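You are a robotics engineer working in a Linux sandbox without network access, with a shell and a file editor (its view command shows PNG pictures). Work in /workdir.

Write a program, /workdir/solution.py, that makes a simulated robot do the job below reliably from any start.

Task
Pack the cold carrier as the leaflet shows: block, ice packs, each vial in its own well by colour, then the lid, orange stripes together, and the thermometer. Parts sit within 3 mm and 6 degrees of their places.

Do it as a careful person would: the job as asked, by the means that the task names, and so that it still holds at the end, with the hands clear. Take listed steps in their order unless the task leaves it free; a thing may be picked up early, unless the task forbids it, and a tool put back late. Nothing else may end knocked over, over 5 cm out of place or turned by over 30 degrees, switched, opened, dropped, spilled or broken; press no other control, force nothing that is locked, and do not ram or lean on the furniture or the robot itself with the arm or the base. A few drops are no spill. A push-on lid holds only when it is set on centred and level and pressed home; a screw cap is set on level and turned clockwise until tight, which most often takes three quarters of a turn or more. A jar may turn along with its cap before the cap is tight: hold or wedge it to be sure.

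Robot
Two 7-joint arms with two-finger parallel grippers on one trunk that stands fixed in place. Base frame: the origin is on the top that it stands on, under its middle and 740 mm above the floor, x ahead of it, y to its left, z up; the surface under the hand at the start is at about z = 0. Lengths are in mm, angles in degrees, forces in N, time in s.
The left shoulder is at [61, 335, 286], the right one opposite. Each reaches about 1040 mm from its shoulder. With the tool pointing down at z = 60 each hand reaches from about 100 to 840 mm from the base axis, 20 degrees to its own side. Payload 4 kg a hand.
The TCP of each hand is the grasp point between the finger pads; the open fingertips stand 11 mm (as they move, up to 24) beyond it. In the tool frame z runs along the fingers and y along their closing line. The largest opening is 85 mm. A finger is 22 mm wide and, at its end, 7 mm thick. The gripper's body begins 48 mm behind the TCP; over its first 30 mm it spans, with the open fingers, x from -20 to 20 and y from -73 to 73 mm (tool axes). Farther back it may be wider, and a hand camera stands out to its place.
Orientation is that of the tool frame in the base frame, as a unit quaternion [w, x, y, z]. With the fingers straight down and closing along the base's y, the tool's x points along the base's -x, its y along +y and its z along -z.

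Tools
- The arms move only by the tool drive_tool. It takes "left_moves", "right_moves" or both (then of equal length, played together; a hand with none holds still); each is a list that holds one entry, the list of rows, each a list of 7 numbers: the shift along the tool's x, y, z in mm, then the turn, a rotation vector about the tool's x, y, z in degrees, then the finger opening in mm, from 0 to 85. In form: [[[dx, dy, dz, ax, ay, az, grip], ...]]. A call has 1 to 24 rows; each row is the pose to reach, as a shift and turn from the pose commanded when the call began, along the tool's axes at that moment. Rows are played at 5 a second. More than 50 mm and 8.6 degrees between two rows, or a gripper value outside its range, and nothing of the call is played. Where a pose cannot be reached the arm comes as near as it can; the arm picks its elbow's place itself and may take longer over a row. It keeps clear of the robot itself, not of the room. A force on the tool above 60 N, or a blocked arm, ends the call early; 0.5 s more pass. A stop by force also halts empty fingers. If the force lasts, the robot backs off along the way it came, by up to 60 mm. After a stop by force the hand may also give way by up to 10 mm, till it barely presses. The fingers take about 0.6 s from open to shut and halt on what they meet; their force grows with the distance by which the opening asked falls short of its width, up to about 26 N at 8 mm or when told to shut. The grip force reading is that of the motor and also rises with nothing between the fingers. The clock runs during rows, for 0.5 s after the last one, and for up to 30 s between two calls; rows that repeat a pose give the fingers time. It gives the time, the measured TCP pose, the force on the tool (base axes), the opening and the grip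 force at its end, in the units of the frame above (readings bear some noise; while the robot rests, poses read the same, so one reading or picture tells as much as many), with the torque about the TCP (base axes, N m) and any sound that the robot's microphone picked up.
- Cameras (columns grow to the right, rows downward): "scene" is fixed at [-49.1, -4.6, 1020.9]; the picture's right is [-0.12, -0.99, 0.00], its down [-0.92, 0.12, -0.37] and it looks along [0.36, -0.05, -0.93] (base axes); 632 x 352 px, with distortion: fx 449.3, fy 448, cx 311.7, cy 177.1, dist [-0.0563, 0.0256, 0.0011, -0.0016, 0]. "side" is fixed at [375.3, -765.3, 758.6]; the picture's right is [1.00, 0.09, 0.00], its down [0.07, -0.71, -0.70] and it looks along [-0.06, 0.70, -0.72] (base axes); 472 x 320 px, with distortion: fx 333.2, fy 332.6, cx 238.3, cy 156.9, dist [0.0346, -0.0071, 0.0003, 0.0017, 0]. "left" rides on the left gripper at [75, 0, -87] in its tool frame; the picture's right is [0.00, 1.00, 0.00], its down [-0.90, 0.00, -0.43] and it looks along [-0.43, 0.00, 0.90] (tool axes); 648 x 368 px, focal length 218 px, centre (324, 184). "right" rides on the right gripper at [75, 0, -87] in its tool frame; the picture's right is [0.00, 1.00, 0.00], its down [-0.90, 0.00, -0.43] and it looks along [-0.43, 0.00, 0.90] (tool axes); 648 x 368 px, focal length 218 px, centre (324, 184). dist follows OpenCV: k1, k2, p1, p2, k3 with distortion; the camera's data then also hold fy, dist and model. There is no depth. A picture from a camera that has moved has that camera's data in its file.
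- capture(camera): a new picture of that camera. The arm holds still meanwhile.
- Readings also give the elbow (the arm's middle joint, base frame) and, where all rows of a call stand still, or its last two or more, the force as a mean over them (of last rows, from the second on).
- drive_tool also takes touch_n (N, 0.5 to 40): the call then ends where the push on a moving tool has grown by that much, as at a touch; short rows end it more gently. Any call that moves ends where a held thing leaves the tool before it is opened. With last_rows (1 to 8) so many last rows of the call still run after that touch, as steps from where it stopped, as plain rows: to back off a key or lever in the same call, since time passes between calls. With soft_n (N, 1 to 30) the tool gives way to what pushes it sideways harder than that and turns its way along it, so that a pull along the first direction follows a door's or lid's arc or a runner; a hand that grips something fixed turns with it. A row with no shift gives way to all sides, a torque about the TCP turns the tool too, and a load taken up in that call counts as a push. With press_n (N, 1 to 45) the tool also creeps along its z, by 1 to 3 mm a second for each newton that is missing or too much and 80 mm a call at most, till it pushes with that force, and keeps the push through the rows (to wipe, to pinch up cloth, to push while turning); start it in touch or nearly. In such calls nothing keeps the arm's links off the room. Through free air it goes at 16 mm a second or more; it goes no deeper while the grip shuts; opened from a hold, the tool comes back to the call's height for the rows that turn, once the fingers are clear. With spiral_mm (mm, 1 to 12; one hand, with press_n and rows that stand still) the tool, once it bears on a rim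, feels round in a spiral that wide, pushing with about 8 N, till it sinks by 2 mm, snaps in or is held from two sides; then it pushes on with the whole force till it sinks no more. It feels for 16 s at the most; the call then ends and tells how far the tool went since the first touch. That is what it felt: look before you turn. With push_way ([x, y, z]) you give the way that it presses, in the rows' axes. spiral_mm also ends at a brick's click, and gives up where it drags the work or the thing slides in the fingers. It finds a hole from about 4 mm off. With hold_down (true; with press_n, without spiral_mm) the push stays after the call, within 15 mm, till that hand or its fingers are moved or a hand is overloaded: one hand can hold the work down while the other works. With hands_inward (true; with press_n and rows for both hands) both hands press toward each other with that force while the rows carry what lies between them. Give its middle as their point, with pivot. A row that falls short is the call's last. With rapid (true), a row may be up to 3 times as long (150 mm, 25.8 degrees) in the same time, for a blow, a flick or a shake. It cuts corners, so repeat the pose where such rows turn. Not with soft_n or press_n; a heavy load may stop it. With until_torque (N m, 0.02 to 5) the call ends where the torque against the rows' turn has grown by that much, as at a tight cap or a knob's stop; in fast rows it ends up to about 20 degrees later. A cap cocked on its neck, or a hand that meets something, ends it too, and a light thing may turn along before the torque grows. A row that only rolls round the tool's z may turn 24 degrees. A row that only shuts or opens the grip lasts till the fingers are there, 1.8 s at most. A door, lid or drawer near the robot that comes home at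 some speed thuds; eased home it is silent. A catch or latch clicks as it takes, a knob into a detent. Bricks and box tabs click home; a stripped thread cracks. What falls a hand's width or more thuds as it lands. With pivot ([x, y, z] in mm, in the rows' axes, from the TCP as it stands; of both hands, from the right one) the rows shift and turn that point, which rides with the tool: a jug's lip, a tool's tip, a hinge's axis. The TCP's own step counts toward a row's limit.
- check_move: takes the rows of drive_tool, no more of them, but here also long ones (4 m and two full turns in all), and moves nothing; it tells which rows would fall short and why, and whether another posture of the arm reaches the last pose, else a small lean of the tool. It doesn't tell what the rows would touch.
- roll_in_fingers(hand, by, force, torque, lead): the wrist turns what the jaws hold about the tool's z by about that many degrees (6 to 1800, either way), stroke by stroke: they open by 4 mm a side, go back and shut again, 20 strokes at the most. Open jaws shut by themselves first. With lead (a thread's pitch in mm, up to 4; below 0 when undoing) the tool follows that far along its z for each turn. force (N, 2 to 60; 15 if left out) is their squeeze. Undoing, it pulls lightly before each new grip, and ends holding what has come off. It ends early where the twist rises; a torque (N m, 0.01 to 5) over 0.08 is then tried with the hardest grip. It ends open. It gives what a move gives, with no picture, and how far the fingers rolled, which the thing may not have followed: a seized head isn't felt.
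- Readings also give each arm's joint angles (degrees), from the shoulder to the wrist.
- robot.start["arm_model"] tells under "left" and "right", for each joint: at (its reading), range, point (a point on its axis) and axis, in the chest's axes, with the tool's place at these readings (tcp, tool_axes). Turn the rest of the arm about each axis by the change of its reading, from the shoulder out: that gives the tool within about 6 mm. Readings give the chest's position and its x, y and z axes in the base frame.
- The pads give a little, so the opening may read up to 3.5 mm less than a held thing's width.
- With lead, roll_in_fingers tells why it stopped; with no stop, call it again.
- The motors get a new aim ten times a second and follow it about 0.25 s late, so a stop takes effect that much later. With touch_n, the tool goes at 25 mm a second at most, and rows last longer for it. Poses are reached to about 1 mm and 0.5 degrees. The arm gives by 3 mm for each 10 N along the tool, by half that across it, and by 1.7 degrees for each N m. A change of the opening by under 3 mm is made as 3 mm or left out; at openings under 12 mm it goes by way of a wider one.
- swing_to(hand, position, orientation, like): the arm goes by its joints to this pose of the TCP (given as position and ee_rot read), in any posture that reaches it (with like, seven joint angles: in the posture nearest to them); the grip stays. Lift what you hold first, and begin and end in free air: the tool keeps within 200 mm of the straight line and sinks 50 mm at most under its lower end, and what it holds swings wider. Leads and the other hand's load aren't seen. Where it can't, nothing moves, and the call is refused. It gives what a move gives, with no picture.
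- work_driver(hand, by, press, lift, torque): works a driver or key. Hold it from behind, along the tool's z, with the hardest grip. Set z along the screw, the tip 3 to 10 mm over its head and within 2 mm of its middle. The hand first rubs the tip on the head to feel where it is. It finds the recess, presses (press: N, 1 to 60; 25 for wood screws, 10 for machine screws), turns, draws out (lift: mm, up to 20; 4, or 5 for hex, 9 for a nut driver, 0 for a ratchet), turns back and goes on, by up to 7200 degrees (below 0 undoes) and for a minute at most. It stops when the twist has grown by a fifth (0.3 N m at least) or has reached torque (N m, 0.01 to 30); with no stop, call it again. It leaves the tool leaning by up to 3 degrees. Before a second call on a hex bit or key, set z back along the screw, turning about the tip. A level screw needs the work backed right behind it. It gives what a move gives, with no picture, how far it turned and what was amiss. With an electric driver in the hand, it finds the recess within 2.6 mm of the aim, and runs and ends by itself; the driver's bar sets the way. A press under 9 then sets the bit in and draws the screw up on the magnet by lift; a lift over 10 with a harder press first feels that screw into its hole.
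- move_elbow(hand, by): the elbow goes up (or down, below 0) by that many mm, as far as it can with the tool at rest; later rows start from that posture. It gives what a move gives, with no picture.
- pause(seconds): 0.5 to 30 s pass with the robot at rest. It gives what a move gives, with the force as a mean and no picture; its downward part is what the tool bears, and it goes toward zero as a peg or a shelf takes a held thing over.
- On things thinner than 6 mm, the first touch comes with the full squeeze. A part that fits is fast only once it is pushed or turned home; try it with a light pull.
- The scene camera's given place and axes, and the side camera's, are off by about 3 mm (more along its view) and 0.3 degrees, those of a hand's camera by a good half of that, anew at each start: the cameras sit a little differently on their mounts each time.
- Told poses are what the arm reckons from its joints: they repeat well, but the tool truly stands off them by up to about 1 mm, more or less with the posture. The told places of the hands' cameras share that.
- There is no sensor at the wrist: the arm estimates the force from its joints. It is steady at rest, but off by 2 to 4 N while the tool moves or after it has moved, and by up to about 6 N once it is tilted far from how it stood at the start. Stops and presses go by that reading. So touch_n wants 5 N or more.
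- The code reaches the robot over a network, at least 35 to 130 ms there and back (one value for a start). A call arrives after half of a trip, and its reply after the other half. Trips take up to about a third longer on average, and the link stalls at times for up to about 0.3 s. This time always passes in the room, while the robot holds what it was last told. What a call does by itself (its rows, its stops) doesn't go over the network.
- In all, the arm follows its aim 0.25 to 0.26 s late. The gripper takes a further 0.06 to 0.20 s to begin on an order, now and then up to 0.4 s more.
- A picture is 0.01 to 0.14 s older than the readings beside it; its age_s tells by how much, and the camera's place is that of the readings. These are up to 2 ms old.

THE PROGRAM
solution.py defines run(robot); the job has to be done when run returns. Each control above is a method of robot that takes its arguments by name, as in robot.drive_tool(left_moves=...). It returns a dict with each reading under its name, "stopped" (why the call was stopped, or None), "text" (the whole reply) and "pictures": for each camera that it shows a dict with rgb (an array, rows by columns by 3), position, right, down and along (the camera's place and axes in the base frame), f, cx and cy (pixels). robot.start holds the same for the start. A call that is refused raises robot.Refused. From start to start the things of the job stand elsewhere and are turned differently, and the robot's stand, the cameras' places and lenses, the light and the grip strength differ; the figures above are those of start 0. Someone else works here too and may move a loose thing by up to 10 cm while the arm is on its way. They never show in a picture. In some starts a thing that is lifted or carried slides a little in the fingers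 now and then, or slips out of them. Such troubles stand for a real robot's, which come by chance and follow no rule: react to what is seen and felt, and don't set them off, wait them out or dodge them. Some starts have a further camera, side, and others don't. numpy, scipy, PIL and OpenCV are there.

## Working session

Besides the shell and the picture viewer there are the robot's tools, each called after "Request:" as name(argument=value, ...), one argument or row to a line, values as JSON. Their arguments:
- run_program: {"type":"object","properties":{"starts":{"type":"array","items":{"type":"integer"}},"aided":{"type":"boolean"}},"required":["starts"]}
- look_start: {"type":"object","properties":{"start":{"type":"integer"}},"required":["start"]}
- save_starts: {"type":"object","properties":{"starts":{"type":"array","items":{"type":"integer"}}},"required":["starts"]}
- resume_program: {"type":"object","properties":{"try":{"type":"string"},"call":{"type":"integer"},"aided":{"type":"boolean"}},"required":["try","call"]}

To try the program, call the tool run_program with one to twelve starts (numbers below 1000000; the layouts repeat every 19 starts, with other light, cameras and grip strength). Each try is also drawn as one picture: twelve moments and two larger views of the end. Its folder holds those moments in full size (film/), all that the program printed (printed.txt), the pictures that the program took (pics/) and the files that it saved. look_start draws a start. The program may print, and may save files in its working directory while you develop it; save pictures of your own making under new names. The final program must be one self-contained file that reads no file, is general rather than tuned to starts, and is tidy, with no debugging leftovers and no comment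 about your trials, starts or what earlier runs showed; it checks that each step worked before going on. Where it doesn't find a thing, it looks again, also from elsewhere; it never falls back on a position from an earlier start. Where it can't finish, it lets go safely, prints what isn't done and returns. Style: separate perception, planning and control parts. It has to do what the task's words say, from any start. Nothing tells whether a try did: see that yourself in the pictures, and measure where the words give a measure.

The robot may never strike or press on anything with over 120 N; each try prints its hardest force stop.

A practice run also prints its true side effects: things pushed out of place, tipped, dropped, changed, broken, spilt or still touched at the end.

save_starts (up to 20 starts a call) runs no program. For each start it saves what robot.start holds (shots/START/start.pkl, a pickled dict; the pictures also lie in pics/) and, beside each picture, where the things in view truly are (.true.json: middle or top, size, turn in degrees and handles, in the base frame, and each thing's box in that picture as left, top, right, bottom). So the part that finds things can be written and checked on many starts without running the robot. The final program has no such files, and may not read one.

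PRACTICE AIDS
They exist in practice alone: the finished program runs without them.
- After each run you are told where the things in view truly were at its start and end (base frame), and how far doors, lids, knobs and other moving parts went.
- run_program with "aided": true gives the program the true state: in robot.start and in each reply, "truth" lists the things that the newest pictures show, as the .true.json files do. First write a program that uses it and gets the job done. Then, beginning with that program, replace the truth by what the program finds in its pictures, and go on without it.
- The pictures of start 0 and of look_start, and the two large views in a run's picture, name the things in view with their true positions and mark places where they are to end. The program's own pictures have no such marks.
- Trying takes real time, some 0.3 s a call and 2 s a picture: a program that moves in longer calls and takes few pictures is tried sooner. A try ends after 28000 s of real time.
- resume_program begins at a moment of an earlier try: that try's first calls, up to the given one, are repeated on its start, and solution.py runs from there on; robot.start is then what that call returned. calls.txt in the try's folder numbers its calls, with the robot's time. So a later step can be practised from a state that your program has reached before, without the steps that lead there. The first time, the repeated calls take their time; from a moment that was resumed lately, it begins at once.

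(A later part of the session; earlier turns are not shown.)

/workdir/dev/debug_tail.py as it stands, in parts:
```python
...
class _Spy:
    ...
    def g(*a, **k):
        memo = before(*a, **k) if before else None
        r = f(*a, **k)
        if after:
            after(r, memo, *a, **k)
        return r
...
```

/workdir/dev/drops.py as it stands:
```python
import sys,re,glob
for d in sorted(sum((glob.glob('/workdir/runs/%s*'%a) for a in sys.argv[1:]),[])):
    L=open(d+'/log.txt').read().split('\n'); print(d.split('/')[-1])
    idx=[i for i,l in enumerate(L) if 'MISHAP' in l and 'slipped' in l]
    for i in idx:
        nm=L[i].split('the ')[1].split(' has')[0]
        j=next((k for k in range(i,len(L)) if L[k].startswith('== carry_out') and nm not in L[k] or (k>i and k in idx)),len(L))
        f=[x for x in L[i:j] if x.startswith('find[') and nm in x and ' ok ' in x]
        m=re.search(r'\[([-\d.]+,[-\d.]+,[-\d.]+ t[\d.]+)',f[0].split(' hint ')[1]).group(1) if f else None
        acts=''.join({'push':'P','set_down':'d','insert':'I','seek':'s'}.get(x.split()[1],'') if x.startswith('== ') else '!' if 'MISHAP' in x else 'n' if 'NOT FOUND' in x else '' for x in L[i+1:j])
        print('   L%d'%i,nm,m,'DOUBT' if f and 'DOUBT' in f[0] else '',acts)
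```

Request:
run_program(
  starts=[304,305,306,307],
  aided=true,
)

```text
start 304: the program ran to its end; ended at 1080 s after 753 calls; force stops 0; side effects: none; picture: runs/045_start304/film.png
truly, at the start (base frame, mm): cold carrier base middle [408.0, -63.0, 26.0], turned 1.0 degrees; cold block middle [458.0, -204.0, 37.0], turned 87.0 degrees; cold carrier lid middle [447.0, 208.0, 63.0], turned -90.0 degrees; frozen vial middle [362.0, -233.0, 29.0], turned -90.0 degrees; frozen vial middle [362.0, -308.0, 29.0], turned -90.0 degrees; frozen vial middle [337.0, -446.0, 25.0], turned 2.0 degrees; frozen vial middle [297.0, -233.0, 29.0], turned -90.0 degrees; frozen vial middle [240.0, -323.0, 25.0], turned 106.0 degrees; frozen vial middle [251.0, -446.0, 25.0], turned -2.0 degrees; ice pack middle [307.0, 258.0, 37.0], turned -90.0 degrees; ice pack middle [307.0, 158.0, 37.0], turned -90.0 degrees; dial thermometer middle [462.0, -383.0, 28.0], turned -90.0 degrees; cold carrier leaflet middle [644.0, -50.0, 133.0], turned -90.0 degrees; vial board middle [387.0, -308.0, 19.0], turned -90.0 degrees; ice pack board middle [387.0, 208.0, 8.0], turned -90.0 degrees
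truly, at the end (base frame, mm): cold carrier base middle [408.0, -63.0, 26.0], turned 1.0 degrees; cold block middle [408.0, -63.0, 45.0], turned 0.0 degrees; cold carrier lid middle [409.0, -63.0, 89.0], turned 0.0 degrees; frozen vial middle [408.0, -77.0, 65.0], turned -69.0 degrees; frozen vial middle [443.0, -77.0, 65.0], turned -54.0 degrees; frozen vial middle [374.0, -49.0, 65.0], turned 43.0 degrees; frozen vial middle [408.0, -49.0, 65.0], turned -64.0 degrees; frozen vial middle [443.0, -49.0, 65.0], turned -62.0 degrees; frozen vial middle [374.0, -77.0, 65.0], turned -175.0 degrees; ice pack middle [477.0, -63.0, 49.0], turned -180.0 degrees; ice pack middle [341.0, -64.0, 49.0], turned -179.0 degrees; dial thermometer middle [464.0, -29.0, 102.0], turned 0.0 degrees; teal t-shirt middle [404.0, 480.0, 49.0], its own corners (two of the hem, then the upper outer ends) [[413.0, 387.0, 10.0], [385.0, 490.0, 7.0], [534.0, 399.0, 17.0], [344.0, 412.0, 6.0]], the middle of its top edge [436.0, 589.0, 10.0], 12% lying open; laundry basket middle [427.0, 488.0, 43.0], turned 0.0 degrees; vial board middle [387.0, -308.0, 19.0], turned -90.0 degrees
Trying again: the block has slipped.
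Trying again: the first ice pack has slipped.
Trying again: the second ice pack has slipped.
Trying again: the red vial has slipped.
Trying again: the white vial has slipped.
Trying again: the yellow vial has slipped.
Trying again: the lid has slipped.
Trying again: the thermometer has slipped.
The carrier is packed.
calls 753 time 1080.2 cpu 323

start 305: the program ran to its end; ended at 1609 s after 1034 calls; force stops 0; side effects: none; picture: runs/045_start305/film.png
truly, at the start (base frame, mm): cold carrier base middle [445.0, 147.0, 26.0], turned 101.0 degrees; cold block middle [450.0, -17.0, 37.0], turned -170.0 degrees; cold carrier lid middle [447.0, 408.0, 63.0], turned -90.0 degrees; frozen vial middle [362.0, -33.0, 29.0], turned -90.0 degrees; frozen vial middle [362.0, -108.0, 29.0], turned -90.0 degrees; frozen vial middle [362.0, -183.0, 29.0], turned -90.0 degrees; frozen vial middle [297.0, -33.0, 29.0], turned -90.0 degrees; frozen vial middle [297.0, -108.0, 29.0], turned -90.0 degrees; frozen vial middle [191.0, -167.0, 25.0], turned 2.0 degrees; ice pack middle [307.0, 458.0, 37.0], turned -90.0 degrees; ice pack middle [307.0, 358.0, 37.0], turned -90.0 degrees; dial thermometer middle [462.0, -183.0, 28.0], turned -90.0 degrees; ice pack board middle [387.0, 408.0, 8.0], turned -90.0 degrees; vial board middle [387.0, -108.0, 19.0], turned -90.0 degrees; cold carrier leaflet middle [644.0, 150.0, 133.0], turned -90.0 degrees; teal t-shirt middle [404.0, 680.0, 49.0], its own corners (two of the hem, then the upper outer ends) [[413.0, 587.0, 10.0], [385.0, 690.0, 7.0], [534.0, 599.0, 17.0], [344.0, 612.0, 6.0]], the middle of its top edge [436.0, 789.0, 10.0], 12% lying open
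truly, at the end (base frame, mm): cold carrier base middle [446.0, 147.0, 26.0], turned 101.0 degrees; cold block middle [446.0, 146.0, 45.0], turned 101.0 degrees; cold carrier lid middle [445.0, 146.0, 89.0], turned 101.0 degrees; frozen vial middle [460.0, 148.0, 65.0], turned 180.0 degrees; frozen vial middle [453.0, 182.0, 65.0], turned -137.0 degrees; frozen vial middle [438.0, 110.0, 65.0], turned 148.0 degrees; frozen vial middle [432.0, 144.0, 65.0], turned -59.0 degrees; frozen vial middle [426.0, 177.0, 65.0], turned -11.0 degrees; frozen vial middle [466.0, 116.0, 65.0], turned 47.0 degrees; ice pack middle [433.0, 214.0, 49.0], turned -79.0 degrees; ice pack middle [458.0, 81.0, 49.0], turned -79.0 degrees; dial thermometer middle [401.0, 195.0, 102.0], turned 101.0 degrees; teal t-shirt middle [404.0, 680.0, 49.0], its own corners (two of the hem, then the upper outer ends) [[413.0, 587.0, 10.0], [385.0, 690.0, 7.0], [534.0, 599.0, 17.0], [344.0, 612.0, 6.0]], the middle of its top edge [436.0, 789.0, 10.0], 12% lying open; laundry basket middle [427.0, 688.0, 43.0], turned 0.0 degrees; ice pack board middle [387.0, 409.0, 8.0], turned -90.0 degrees
Trying again: the block has slipped.
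Trying again: the fingers didn't close on the block.
Trying again: the fingers didn't close on the block.
Trying again: the fingers didn't close on the block.
Trying again: the fingers didn't close on the block.
Trying again: the fingers didn't close on the block.
Trying again: the fingers didn't close on the block.
Trying again: the first ice pack has slipped.
Trying again: the first ice pack can't be taken where it seems to be.
Trying again: the second ice pack has slipped.
Trying again: the green vial has slipped.
Trying again: the white vial has slipped.
Trying again: the yellow vial has slipped.
Trying again: the black vial has slipped.
Trying again: the left hand has no way to [442. -41.  66.].
Trying again: the blue vial has slipped.
Trying again: the lid has slipped.
Trying again: the thermometer has slipped.
The carrier is packed.
calls 1034 time 1609.0 cpu 495

start 306: the program ran to its end; ended at 961 s after 712 calls; force stops 0; side effects: none; picture: runs/045_start306/film.png
truly, at the start (base frame, mm): cold carrier base middle [422.0, 193.0, 26.0], turned -2.0 degrees; cold block middle [450.0, -43.0, 37.0], turned 138.0 degrees; cold carrier lid middle [446.0, 419.0, 63.0], turned -91.0 degrees; frozen vial middle [362.0, -33.0, 29.0], turned -90.0 degrees; frozen vial middle [362.0, -108.0, 29.0], turned -90.0 degrees; frozen vial middle [362.0, -183.0, 29.0], turned -90.0 degrees; frozen vial middle [297.0, -33.0, 29.0], turned -90.0 degrees; frozen vial middle [222.0, -98.0, 6.0], turned 101.0 degrees; frozen vial middle [196.0, -181.0, 25.0], turned -135.0 degrees; ice pack middle [307.0, 471.0, 37.0], turned -91.0 degrees; ice pack middle [306.0, 371.0, 37.0], turned -91.0 degrees; dial thermometer middle [390.0, -278.0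, 24.0], turned 44.0 degrees; teal t-shirt middle [404.0, 680.0, 49.0], its own corners (two of the hem, then the upper outer ends) [[413.0, 587.0, 10.0], [385.0, 690.0, 7.0], [534.0, 599.0, 17.0], [344.0, 612.0, 6.0]], the middle of its top edge [436.0, 789.0, 10.0], 12% lying open; laundry basket middle [427.0, 688.0, 43.0], turned 0.0 degrees; ice pack board middle [386.0, 420.0, 8.0], turned -91.0 degrees; vial board middle [387.0, -108.0, 19.0], turned -90.0 degrees
truly, at the end (base frame, mm): cold carrier base middle [394.0, 222.0, 26.0], turned 1.0 degrees; cold block middle [395.0, 222.0, 45.0], turned -178.0 degrees; cold carrier lid middle [394.0, 221.0, 89.0], turned 2.0 degrees; frozen vial middle [396.0, 207.0, 65.0], turned -59.0 degrees; frozen vial middle [429.0, 208.0, 65.0], turned 87.0 degrees; frozen vial middle [360.0, 234.0, 65.0], turned 125.0 degrees; frozen vial middle [394.0, 236.0, 65.0], turned -31.0 degrees; frozen vial middle [428.0, 237.0, 65.0], turned 44.0 degrees; frozen vial middle [361.0, 206.0, 65.0], turned -77.0 degrees; ice pack middle [327.0, 221.0, 49.0], turned -178.0 degrees; ice pack middle [462.0, 225.0, 49.0], turned 2.0 degrees; dial thermometer middle [372.0, -333.0, 24.0], turned 43.0 degrees; teal t-shirt middle [404.0, 680.0, 49.0], its own corners (two of the hem, then the upper outer ends) [[413.0, 587.0, 10.0], [385.0, 690.0, 7.0], [534.0, 599.0, 17.0], [344.0, 612.0, 6.0]], the middle of its top edge [436.0, 789.0, 10.0], 12% lying open; laundry basket middle [427.0, 688.0, 43.0], turned 0.0 degrees; ice pack board middle [386.0, 420.0, 8.0], turned -91.0 degrees
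Trying again: the block has slipped.
Trying again: the second ice pack has slipped.
Trying again: the green vial has slipped.
Trying again: the red vial has slipped.
Trying again: the blue vial has slipped.
Trying again: the lid has slipped.
Trying again: the thermometer has slipped.
Trying again: a swing was refused: it found no way there; nothing moved.
While putting things right, a swing was refused: it found no way there; nothing moved.
While putting things right, a swing was refused: it found no way there; nothing moved.
While putting things right, a swing was refused: it found no way there; nothing moved.
While putting things right, a swing was refused: it found no way there; nothing moved.
While putting things right, a swing was refused: it found no way there; nothing moved.
While putting things right, a swing was refused: it found no way there; nothing moved.
Stopped: the right hand can't be cleared. Not done: thermometer.
calls 712 time 961.3 cpu 233

start 307: the program ran to its end; ended at 1359 s after 909 calls; force stops 0; side effects: none; picture: runs/045_start307/film.png
truly, at the start (base frame, mm): cold carrier base middle [324.0, -65.0, 26.0], turned 7.0 degrees; cold block middle [435.0, -230.0, 37.0], turned 78.0 degrees; cold carrier lid middle [440.0, 214.0, 63.0], turned -90.0 degrees; frozen vial middle [362.0, -233.0, 29.0], turned -90.0 degrees; frozen vial middle [362.0, -308.0, 29.0], turned -90.0 degrees; frozen vial middle [362.0, -383.0, 29.0], turned -90.0 degrees; frozen vial middle [297.0, -233.0, 29.0], turned -90.0 degrees; frozen vial middle [297.0, -308.0, 29.0], turned -90.0 degrees; frozen vial middle [344.0, -447.0, 25.0], turned 108.0 degrees; ice pack middle [300.0, 264.0, 37.0], turned -90.0 degrees; ice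 pack middle [300.0, 164.0, 37.0], turned -90.0 degrees; dial thermometer middle [540.0, -506.0, 24.0], turned 20.0 degrees; vial board middle [387.0, -308.0, 19.0], turned -90.0 degrees; ice pack board middle [380.0, 214.0, 8.0], turned -90.0 degrees; cold carrier leaflet middle [644.0, -50.0, 133.0], turned -90.0 degrees
truly, at the end (base frame, mm): cold carrier base middle [324.0, -65.0, 26.0], turned 7.0 degrees; cold block middle [324.0, -65.0, 45.0], turned 7.0 degrees; cold carrier lid middle [324.0, -66.0, 89.0], turned 7.0 degrees; frozen vial middle [325.0, -79.0, 65.0], turned -40.0 degrees; frozen vial middle [359.0, -74.0, 65.0], turned -57.0 degrees; frozen vial middle [289.0, -55.0, 65.0], turned 28.0 degrees; frozen vial middle [322.0, -51.0, 65.0], turned 145.0 degrees; frozen vial middle [355.0, -47.0, 65.0], turned -40.0 degrees; frozen vial middle [292.0, -83.0, 65.0], turned -168.0 degrees; ice pack middle [391.0, -57.0, 49.0], turned 7.0 degrees; ice pack middle [256.0, -72.0, 49.0], turned 7.0 degrees; dial thermometer middle [376.0, -26.0, 102.0], turned 7.0 degrees; teal t-shirt middle [404.0, 480.0, 49.0], its own corners (two of the hem, then the upper outer ends) [[413.0, 387.0, 10.0], [385.0, 490.0, 7.0], [534.0, 399.0, 17.0], [344.0, 412.0, 6.0]], the middle of its top edge [436.0, 589.0, 10.0], 12% lying open; laundry basket middle [427.0, 488.0, 43.0], turned 0.0 degrees; vial board middle [387.0, -308.0, 19.0], turned -90.0 degrees
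Trying again: the block has slipped.
Trying again: the block has slipped.
Trying again: the block has slipped.
Trying again: the first ice pack has slipped.
Trying again: there is no place to look from.
Trying again: the first ice pack can't be taken where it seems to be.
Trying again: the second ice pack has slipped.
Trying again: the green vial has slipped.
Trying again: the red vial has slipped.
Trying again: the white vial has slipped.
Trying again: the black vial has slipped.
Trying again: the lid has slipped.
Trying again: the thermometer has slipped.
The carrier is packed.
calls 909 time 1359.1 cpu 396
```

```bash
cd /workdir && python3 dev/drops.py 045
```

```text
045_start304
   L51 block 446.2,-197.9,37.7 t0.0  sI
   L103 first ice pack 301.5,130.5,48.7 t0.0  sI
   L154 second ice pack 506.3,34.5,9.0 t90.0  sddI
   L270 red vial 442.8,-147.1,6.4 t90.0  sdI
   L340 white vial 478.1,-149.4,6.5 t90.0  sdI
   L410 yellow vial 305.2,-341.9,21.6 t90.0  sdI
   L538 lid 419.2,137.4,62.5 t0.1  sI
   L594 thermometer 401.3,-143.3,24.2 t180.0  sdI
045_start305
   L50 block 322.0,118.1,29.1 t180.0 DOUBT s!!!!!!ddI
   L231 first ice pack 355.5,318.1,23.0 t90.0  s!snI
   L294 second ice pack 466.5,-76.3,24.2 t90.0  sI
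   L351 green vial 369.0,57.8,6.2 t90.0  sI
   L441 white vial 312.0,262.5,6.4 t90.0  sdI
   L583 yellow vial 292.5,-70.7,40.9 t0.0  sI
   L635 black vial 383.9,-65.6,21.5 t90.0  sd!I
   L731 blue vial 359.3,137.1,6.2 t90.0  sI
   L787 lid 440.4,391.7,61.6 t0.1  sI
   L839 thermometer 435.5,-49.1,39.4 t180.0  sdI
045_start306
   L50 block 420.5,97.9,20.9 t0.0  sPPI
   L159 second ice pack 287.3,349.9,23.1 t90.0  sPdI
   L245 green vial 360.0,-212.2,21.0 t90.0  sI
   L301 red vial 296.3,-3.9,21.0 t90.0  sI
   L463 blue vial 376.5,95.6,6.2 t90.0  sI
   L521 lid 479.9,431.3,62.3 t0.1  sI
   L578 thermometer 412.8,-291.0,24.2 t180.0  sd!d!d!d!d!d!d!
045_start307
   L51 block 442.3,-230.6,37.5 t0.0  sI
   L72 block 364.0,-187.4,37.3 t0.0  sI
   L93 block 364.2,-187.6,37.5 t0.0  sI
   L144 first ice pack 277.2,49.9,9.0 t90.0  sdI!!s
   L236 second ice pack 484.0,-21.3,8.9 t90.0  sdI
   L305 green vial 348.7,-235.1,21.6 t90.0  sdI
   L374 red vial 325.6,-144.7,6.2 t90.0  sdI
   L448 white vial 298.0,-307.6,29.1 t0.0  sI
   L530 black vial 264.9,-141.1,6.2 t90.1 DOUBT sndI
   L647 lid 399.6,180.2,62.1 t0.1  sI
   L700 thermometer 539.2,-479.5,24.2 t180.0  sdI
```

```bash
cd /workdir && cat > dev/f.sh <<'E'
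sed -n "$2" /workdir/runs/$1/log.txt | grep -v '^  #[0-9]* [0-9]*s [lr] n[0-9]* ([^)]*) g[1-9][0-9]* w[0-9.]* F\[[^]]*\] j\[[^]]*\] *$' | grep -v "touch_n': [79]} *$" | grep -v "^== \(recover\|carry_out\|inspect\|let_go\)" | sed "s/ {'hand.*//" | if [ -z "$4" ]; then sed 's/ j\[[^]]*\]//'; else cat; fi | cut -c1-${3:-170}
E
chmod +x dev/f.sh; dev/f.sh 045_start306 50,112p; echo ....; sed -n 590,640p runs/045_start306/log.txt | grep -v "== recover" | cut -c1-190 | tail -38
```

```text
  #62 95s l n1 (418.3,84.6,125.9 l0 y178) g0 w0.0 F[0, 1, 1] 
!! MISHAP the block has slipped
  #63 96s l n4 (417.5,84.1,185.9 l0 y178) g0 w0.0 F[1, 0, 0] 
== seek block
find[17] block ok 0.79/0.45 hint 0.00 [420.5,97.9,20.9 t0.0 y-7.0] err(-0.5,-1.1,-0.1) true t0 y173.0  1.6s
find[18] block ok 0.79/0.63 hint 0.79 [420.0,97.5,20.3 t0.0 y-7.0] err(-1.0,-1.5,-0.7) true t0 y173.0  0.8s
== push left block c13 pick(353.0,105.8,41.4 l0 y173) place(389.8,101.2,41.4 l0 y173) o60/0
  #83 115s l n4 (353.3,106.5,81.7 l0 y173) g0 w0.0 F[1, -1, 0] 
  #86 122s l n14 (390.8,102.1,42.1 l0 y173) g0 w0.0 F[-1, 1, 0] {'touch_n': 15}
  #87 124s l n2 (385.4,102.7,42.1 l0 y173) g0 w0.0 F[0, -1, 0] 
  #88 125s l n4 (385.3,101.9,92.6 l0 y173) g0 w0.0 F[0, -1, 1] 
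find[19] block ok 0.79/0.44 hint 0.79 [450.0,95.1,20.8 t0.0 y-7.0] err(0.0,-0.9,-0.2) true t0 y173.0  0.9s
== push left block c15 pick(383.0,103.3,41.9 l0 y173) place(419.7,98.8,41.9 l0 y173) o60/0
  #96 133s l n5 (383.6,104.0,82.4 l0 y173) g0 w0.0 F[-1, 0, 0] 
  #99 140s l n14 (420.7,99.5,42.6 l0 y173) g0 w0.0 F[-2, 1, 0] {'touch_n': 15}
  #100 141s l n2 (415.3,99.6,42.2 l0 y173) g0 w0.0 F[0, 1, 0] 
  #101 143s l n4 (415.5,100.4,92.7 l0 y173) g0 w0.0 F[0, -1, 0] 
find[20] block ok 0.78/0.49 hint 0.78 [479.9,91.7,20.9 t0.0 y-7.0] err(-0.1,-1.3,-0.1) true t0 y173.0  0.7s
== pick left block c44 pick(479.9,91.7,49.2 l0 y173) place(421.2,192.1,72.0 l0 y178) o64/68
  #112 154s l n1 (481.0,92.5,49.3 l0 y173) g0 w54.0 F[-1, 0, 1] 
== insert left block
  #114 156s l n6 (419.2,84.9,125.0 l0 y178) g0 w54.0 F[0, 1, -6] 
  #117 158s l n8 (425.0,300.7,155.6 l0 y179) g0 w54.0 F[0, 0, -5] 
  #120 160s l n6 (422.4,191.8,125.1 l0 y179) g0 w54.0 F[0, 0, -5] 
load[21] kept 0.63 slid 0.66 foot moved [-0.5 -0.2  0.1] turn [-0.  -0.9  0. ] [421.1,191.5,96.3 t1.0 y-1.4] err(0.1,-0.5,-0.7) true t1 y179.0 0.1s
find[22] base ok 0.55/0.33 hint 0.02 [393.8,220.9,25.2 t0.1 y1.6] err(-0.2,-1.1,-0.8) true t0 y1.0  1.0s
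  #123 163s l n3 (397.7,113.5,126.0 l1 y-178) g0 w54.0 F[0, 0, -6] 
  #126 166s l n8 (391.2,329.4,155.6 l1 y-178) g0 w54.0 F[1, -1, -5] 
  #129 168s l n6 (394.6,220.9,126.3 l1 y-178) g0 w54.0 F[-1, 0, -5] 
load[23] kept 0.64 slid 0.64 foot moved [ 0.3  0.2 -0.3] turn [-0.   0.4  0. ] [394.1,220.0,98.1 t0.6 y1.7] err(0.1,-1.0,0.1) true t1 y-178.0 0.1s
find[24] base ok 0.61/0.40 hint 0.61 [393.7,220.9,25.2 t0.1 y1.6] err(-0.3,-1.1,-0.8) true t0 y1.0  1.0s
   place (394.0,220.9,72.2 l1 y-178)
  #133 175s l n16 (394.9,221.9,73.5 l1 y-178) g0 w54.0 F[-1, 0, -4] {'touch_n': 7} STOP row 13 (left hand): touch
== verify left block
....
  #685 check: right hand would fall short: row 11, 12, 13, 14, 15, 16, 17 (row 11: joint 6, 7 at its end (1 is at the shoulder); short by 4.0 mm and 4.0 degrees; another posture of the arm r
  #687 926s r n5 (425.1,-294.6,95.5 l45 y165) g0 w31.7 F[0, -2, -2] j[-32, 80, -77, 76, -140, -106, 122] 
  #689 928s r n5 (424.9,-294.7,165.5 l45 y165) g0 w31.7 F[0, 0, -2] j[-32, 74, -80, 74, -146, -111, 120] 
  #691 930s r n5 (424.8,-294.6,236.1 l45 y165) g0 w31.7 F[0, -1, -2] j[-31, 69, -83, 69, -151, -117, 118] 
  #693 931s r n5 (384.3,-335.4,275.6 l45 y165) g0 w31.7 F[0, 0, -2] j[-39, 62, -82, 76, -156, -118, 122] 
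  #694 933s r n5 (383.1,-335.4,325.9 l45 y165) g0 w31.7 F[-1, 0, -2] j[-28, 40, -41, 71, -175, -118, 150]  {'right hand out of reach, approached as far as the arm can': 'row 3 (row 3: joint 
  #695 swing_to REFUSED it found no way there; nothing moved
!! MISHAP a swing was refused: it found no way there; nothing moved
== set_down right c58 pick(382.9,-335.4,326.2 l45 y165) place(260.0,-491.7,25.5 l45 y90) o0/45
  #696 934s r n3 (383.2,-335.4,325.6 l45 y165) g0 w31.7 F[0, 0, -2] j[-28, 40, -42, 71, -175, -118, 150]  {'right hand out of reach, approached as far as the arm can': 'row 1 (row 1: joint 5
  #697 swing_to REFUSED it found no way there; nothing moved
!! MISHAP a swing was refused: it found no way there; nothing moved
== set_down right c59 pick(383.0,-335.4,325.9 l45 y165) place(263.0,-491.3,25.5 l45 y105) o0/45
  #698 935s r n3 (383.2,-335.5,325.6 l45 y166) g0 w31.7 F[0, 0, -1] j[-28, 40, -42, 71, -175, -118, 150]  {'right hand out of reach, approached as far as the arm can': 'row 1 (row 1: joint 5
  #699 swing_to REFUSED it found no way there; nothing moved
!! MISHAP a swing was refused: it found no way there; nothing moved
== set_down right c59 pick(383.0,-335.5,325.9 l45 y166) place(265.9,-490.1,25.5 l45 y120) o0/45
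  #700 937s r n3 (383.2,-335.4,325.5 l45 y166) g0 w31.7 F[0, 0, -2] j[-28, 40, -42, 71, -175, -118, 150]  {'right hand out of reach, approached as far as the arm can': 'row 1 (row 1: joint 5
  #701 swing_to REFUSED it found no way there; nothing moved
!! MISHAP a swing was refused: it found no way there; nothing moved
== set_down right c0 pick(383.0,-335.4,325.8 l45 y166) place(380.0,-340.0,37.5 l0 y180) o31/51
  #702 938s r n3 (383.2,-335.4,325.5 l45 y166) g0 w31.7 F[0, 0, -2] j[-28, 40, -42, 71, -175, -118, 150]  {'right hand out of reach, approached as far as the arm can': 'row 1 (row 1: joint 5
  #703 swing_to REFUSED it found no way there; nothing moved
!! MISHAP a swing was refused: it found no way there; nothing moved
== set_down right c0 pick(383.0,-335.4,325.8 l45 y166) place(380.0,-340.0,37.5 l0 y90) o31/51
  #704 939s r n3 (383.2,-335.4,325.5 l45 y166) g0 w31.7 F[0, 0, -1] j[-28, 40, -42, 71, -175, -118, 150]  {'right hand out of reach, approached as far as the arm can': 'row 1 (row 1: joint 5
  #705 swing_to REFUSED it found no way there; nothing moved
!! MISHAP a swing was refused: it found no way there; nothing moved
== set_down right c0 pick(383.0,-335.4,325.8 l45 y166) place(380.0,-340.0,37.5 l0 y-90) o31/51
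  #706 941s r n3 (383.2,-335.4,325.5 l45 y166) g0 w31.7 F[0, 0, -1] j[-28, 40, -42, 71, -175, -118, 150]  {'right hand out of reach, approached as far as the arm can': 'row 1 (row 1: joint 5
  #707 swing_to REFUSED it found no way there; nothing moved
!! MISHAP a swing was refused: it found no way there; nothing moved
== leave 
  #708 954s r n23 (383.9,-336.0,26.0 l45 y166) g0 w31.7 F[0, -1, 0] j[-32, 71, -48, 86, -152, -86, 142] {'touch_n': 6} STOP row 21 (right hand): touch
== let_go right 
  #709 955s r n1 (383.9,-336.0,25.9 l45 y166) g46 w45.5 F[0, -1, -1] j[-32, 71, -48, 86, -152, -86, 142] 
  #710 956s r n4 (383.3,-335.9,75.9 l45 y166) g46 w45.5 F[0, -2, -2] j[-33, 66, -51, 86, -155, -90, 141] 
  #712 961s r n23 (328.5,-558.8,320.7 l0 y180) g46 w45.5 F[2, -1, 0] j[-94, 46, -107, 96, -136, -98, 167] 
```

```bash
cd /workdir && dev/f.sh 045_start305 50,175p | grep -v MISHAP; echo ....; dev/f.sh 045_start305 231,262p | grep -v "^  #"; echo ...;  dev/f.sh 045_start307 165,215p | grep -v "^  #"
```

```text
  #62 96s l n1 (374.5,82.5,146.1 l0 y-107) g0 w0.0 F[0, -2, 0] 
  #63 97s l n4 (374.9,82.3,207.1 l0 y-107) g0 w0.0 F[-1, -1, 0] 
== seek block
find[17] block ok 0.39/0.36 hint 0.00 [322.0,118.1,29.1 t180.0 y73.2] err(-7.0,2.1,2.1) true t90 y-107.0 DOUBT  6.6s
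find[18] block ok 0.46/0.42 hint 0.42 [324.1,117.7,30.5 t180.0 y74.0] err(-4.9,1.7,3.5) true t90 y-107.0  0.9s
find[19] block ok 0.45/0.41 hint 0.41 [323.7,117.6,31.0 t180.0 y73.9] err(-5.3,1.6,4.0) true t90 y-107.0  1.0s
== pick left block c564 pick(309.1,75.6,49.2 l45 y62) place(452.9,-47.1,108.3 l45 y45) o76/68
  #92 152s l n1 (308.3,75.1,50.1 l45 y62) g0 w42.0 F[-2, -1, 2] 
find[20] block ok 0.47/0.26 hint 0.14 [338.3,118.8,32.3 t180.0 y63.4] err(7.3,-1.2,5.3) true t90 y-117.0  0.8s
== pick left block c606 pick(316.3,80.2,50.5 l45 y51) place(427.1,-72.9,108.3 l45 y-135) o76/68
  #107 191s l n1 (314.7,80.1,51.9 l45 y52) g0 w43.2 F[-5, 0, 1] 
find[21] block ok 0.50/0.34 hint 0.21 [346.7,116.7,31.4 t180.0 y54.5] err(4.7,-2.3,4.4) true t90 y-126.0  1.1s
== pick right block c521 pick(320.8,80.3,49.5 l45 y55) place(500.0,-421.8,93.2 l45 y90) o76/68
  #124 237s r n1 (318.1,81.6,49.7 l45 y55) g0 w42.0 F[-4, -2, 3] 
find[22] block ok 0.48/0.29 hint 0.47 [347.4,116.0,30.9 t180.0 y56.0] err(4.4,-2.0,3.9) true t90 y-124.0  1.2s
== pick right block c559 pick(322.4,79.0,49.1 l45 y56) place(500.0,-421.8,93.2 l45 y90) o76/68
  #137 273s r n1 (320.2,79.9,48.7 l45 y56) g0 w42.4 F[-2, 0, 0] 
find[23] block ok 0.44/0.32 hint 0.44 [350.2,114.5,32.3 t176.5 y56.0] err(6.2,-2.5,5.3) true t90 y-122.0  1.0s
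== pick left block c524 pick(325.0,76.4,47.9 l48 y-125) place(452.9,-47.1,108.3 l45 y-135) o76/68
  #154 314s l n1 (322.6,77.0,48.6 l48 y-125) g0 w43.2 F[-6, -1, 0] 
find[24] block ok 0.44/0.26 hint 0.44 [350.7,113.5,32.0 t174.3 y58.4] err(5.7,-1.5,5.0) true t90 y-121.0  1.0s
== pick left block c545 pick(327.4,75.5,29.4 l49 y-126) place(439.9,-60.1,108.3 l45 y45) o76/68
  #167 342s l n1 (325.5,74.8,30.6 l49 y-126) g0 w43.2 F[-4, -2, 3] 
find[25] block ok 0.49/0.39 hint 0.39 [347.0,114.4,26.8 t90.0 y62.1] err(1.0,0.4,-0.2) true t90 y-118.0  2.3s
== pick left block c513 pick(343.1,105.9,52.2 l45 y-118) place(277.6,101.7,57.9 l45 y135) o64/56
  #180 370s l n1 (342.5,105.4,52.5 l45 y-118) g0 w42.0 F[-1, 0, 2] 
== set_down left c513 pick(343.1,105.9,52.2 l45 y-118) place(277.6,101.7,57.9 l45 y135) o64/56
  #182 376s l n23 (286.3,101.4,167.9 l41 y156) g0 w42.0 F[-2, -1, -5] 
  #183 378s l n7 (276.9,102.1,88.5 l45 y135) g0 w42.0 F[-2, -1, -4] 
  #184 381s l n23 (276.4,101.7,57.2 l45 y135) g0 w42.0 F[-2, -2, -1] {'touch_n': 6} STOP row 12 (left hand): touch
....
!! MISHAP the first ice pack has slipped
== seek first ice pack
find[33] first ice pack ok 0.80/0.36 hint 0.00 [355.5,318.1,23.0 t90.0 y142.5] err(0.5,1.1,-2.0) true t90 y37.0  2.6s
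!! MISHAP the first ice pack can't be taken where it seems to be
== seek first ice pack
find[34] first ice pack ok 0.45/0.30 hint 0.00 [307.7,372.9,35.1 t0.0 y-90.7] err(0.7,7.9,-2.9) true t16 y-90.0  1.1s
find[35] second ice pack ok 0.79/0.12 hint 0.00 [356.1,317.8,23.1 t90.0 y-168.2] err(1.1,0.8,-1.9) true t90 y37.0  2.2s
find[36] blue vial NOT FOUND 0.05/0.04 hint 0.00 [364.1,-68.1,29.1 t170.0 y-0.5] err(2.1,-35.1,0.1) true t0 y-90.0  1.1s
find[37] first ice pack ok 0.66/0.43 hint 0.66 [307.7,365.9,36.7 t16.3 y-90.5] err(0.7,0.9,-1.3) true t16 y-90.0  0.9s
== pick left first ice pack c39 pick(307.2,377.9,77.8 l16 y180) place(459.9,80.1,90.7 l0 y-169) o40/32
...
== set_down right c241 pick(277.5,50.8,24.5 l2 y-88) place(460.0,-280.0,39.1 l0 y-90) o78/70
find[30] first ice pack ok 0.83/0.34 hint 0.83 [459.5,-281.3,24.3 t90.0 y6.8] err(0.5,-0.3,-0.7) true t90 y-10.0  0.9s
== pick left first ice pack c190 pick(459.4,-249.2,37.3 l55 y90) place(243.8,-75.0,80.9 l35 y7) o78/70
== insert left first ice pack
load[31] kept 0.16 slid 0.68 foot moved [4.  0.  6.4] turn [-0.   0.2  0. ] [257.0,-73.8,102.9 t179.7 y6.8] err(1.0,0.2,-1.1) true t179 y7.0 0.1s
find[32] base ok 0.55/0.28 hint 0.55 [323.8,-65.3,25.3 t0.1 y6.6] err(-0.2,-0.3,-0.7) true t0 y7.0  0.9s
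   place (243.1,-74.5,87.4 l35 y7)
== verify left first ice pack
!! MISHAP there is no place to look from
!! MISHAP the first ice pack can't be taken where it seems to be
== seek first ice pack
```

```bash
cd /workdir; ls; wc -l src/*; cat build.sh; cat src/f_control.py
```

```text
__pycache__
bak
build.sh
dev
pics
runs
shots
solution.py
src
start0
view
   155 src/a_geometry.py
   146 src/b_things.py
   506 src/c_perception.py
   427 src/d_scene.py
   511 src/e_planning.py
   131 src/f_control.py
   430 src/g_job.py
  2306 total
#!/bin/bash
cd /workdir; cat src/[a-z]_*.py > dev/sol.py
if [ "$1" = final ]; then cp dev/sol.py solution.py; fi
if [ "$1" = debug ]; then cat dev/sol.py dev/debug_tail.py > solution.py; if [ -n "$2" ]; then sed -i "s/^_ONLY = .*/_ONLY = '$2'.split(',')/" solution.py; fi; fi
if [ "$1" = drop ]; then cat dev/sol.py dev/debug_tail.py | sed 's/^_DROP = 0/_DROP = 1.0/' > solution.py; if [ -n "$2" ]; then sed -i "s/^_ONLY = .*/_ONLY = '$2'.split(',')/" solution.py; fi; fi
# ======================================================================================
# Control: one arm
# ======================================================================================

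EASY_POSTURE = [0, 5, 0, 95, 0, 80, 0]


class Mishap(Exception):
    """An attempt has gone wrong; the step can be tried again."""


class Unfinished(Exception):
    """The job can't be finished."""


class Arm:
    """One arm with its gripper and its camera, driven in the base frame."""

    def __init__(self, robot, hand):
        self.robot, self.hand = robot, hand
        self.reading = robot.start
        self.bias = np.zeros(3)  # of the position that is read, against that of the camera
        self.lens = np.eye(4)    # the camera's true pose in its told frame
        self.aim = self.pose     # the pose that the present command stands for
        self.order = 85          # the opening that is asked for
        self.load = None         # the thing in the fingers, with its pose in the tool's frame
        self.span = 0            # the load's width between the fingers

    @property
    def pose(self):
        w, x, y, z = self.reading[f"{self.hand}_ee_rot"]
        pose = shift(*(self.reading[f"{self.hand}_position"] - self.bias))
        pose[:3, :3] = Rotation.from_quat([x, y, z, w]).as_matrix()
        return pose

    @property
    def width(self):
        return self.reading[f"{self.hand}_gripper_width"]

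    @property
    def opening(self):
        return self.span if self.load else min(self.order, 85)

    def _rows(self, poses):
        rows, turned = [], np.zeros(3)
        for step in inv(self.aim) @ np.array(poses):
            short = rotation_vector(step)
            turned = min(short, short - 360 * unit(short), key=lambda vector: norm(vector - turned))
            rows.append([*step[:3, 3].tolist(), *turned.tolist(), float(min(self.order, 85))])
        return {f"{self.hand}_moves": [rows]}

    def _drive(self, poses, **options):
        """Plays one call; tells whether the tool has come to its last pose."""
        try:
            self.reading = self.robot.drive_tool(**self._rows(poses), **options)
        except self.robot.Refused as refusal:
            raise Mishap(f"a move was refused: {refusal}") from refusal
        distance, angle = apart(self.pose, poses[-1])
        unhindered = not self.reading["stopped"] and "press_n" not in options
        arrived = unhindered and distance < 6 and angle < 4
        miss = inv(poses[-1]) @ self.pose
        self.aim = (poses[-1] @ shift(*0.65 * miss[:3, 3]) @ turn(*0.4 * rotation_vector(miss))
                    if arrived else self.pose)
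        if self.load and abs(self.width - self.span) > 5:
            raise Mishap(f"the {self.load.name} has slipped")
        return arrived

    def can_follow(self, path):
        rows = path[::-1][::len(path) // 24 + 1][::-1]
        try:
            return "fall short" not in self.robot.check_move(**self._rows(rows))["text"]
        except self.robot.Refused:
            return False

    def follow(self, path):
        path = path + path[-1:]
        for first in range(0, len(path), 23):
            if not self._drive(path[first:first + 23]):
                raise Mishap(f"the {self.hand} arm was stopped on its way")

    def swing(self, pose):
        """Goes by the joints to a pose high over the table, into a posture with the elbow up."""
        x, y, z, w = Rotation.from_matrix(pose[:3, :3]).as_quat().tolist()
        try:
            self.reading = self.robot.swing_to(hand=self.hand, position=pose[:3, 3].tolist(),
                                               orientation=[w, x, y, z], like=EASY_POSTURE)
        except self.robot.Refused as refusal:
            raise Mishap(f"a swing was refused: {refusal}") from refusal
        self.aim = self.pose

    def rise(self, height):
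        goal = raised(self.aim, height)
        self._drive(glide(self.aim, goal, spacing=20) + [goal])

    def ease_to(self, pose, force, stops=()):
        """Goes gently to a pose unless it touches something first; tells whether it did.

        At the heights given as stops it halts, which lets it take out its error.
        """
        for height in (*stops, 0):
            goal = raised(pose, height)
            if height == 0 or goal[2, 3] < self.aim[2, 3] - 3:
                path = glide(self.aim, goal, spacing=max(3.0, apart(self.aim, goal)[0] / 22))
                self._drive(path + path[-1:], touch_n=force)
                if self.reading["stopped"]:
                    return True
        return False

    def press(self, force, **options):
        """Pushes straight down; the push stays till the tool is moved."""
        self._drive([self.aim] * 6, press_n=force, push_way=(-self.aim[2, :3]).tolist(), **options)

    def grip(self, opening):
        self.order = opening
        self._drive([self.aim])

    def take_picture(self):
        """A picture, the camera's told pose and the tool's pose."""
        picture = self.robot.capture(camera=self.hand)["pictures"][self.hand]
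        told = shift(*picture["position"])
        axes = np.column_stack([picture["right"], picture["down"], picture["along"]])
        told[:3, :3] = Rotation.from_matrix(axes).as_matrix()
        tool = told @ inv(CAMERA_MOUNT)
        self.bias += 0.3 * (self.pose - tool)[:3, 3]
        return picture, told, tool

    def look(self):
        picture, told, tool = self.take_picture()
        return View(picture, told @ self.lens, self.width), tool
```

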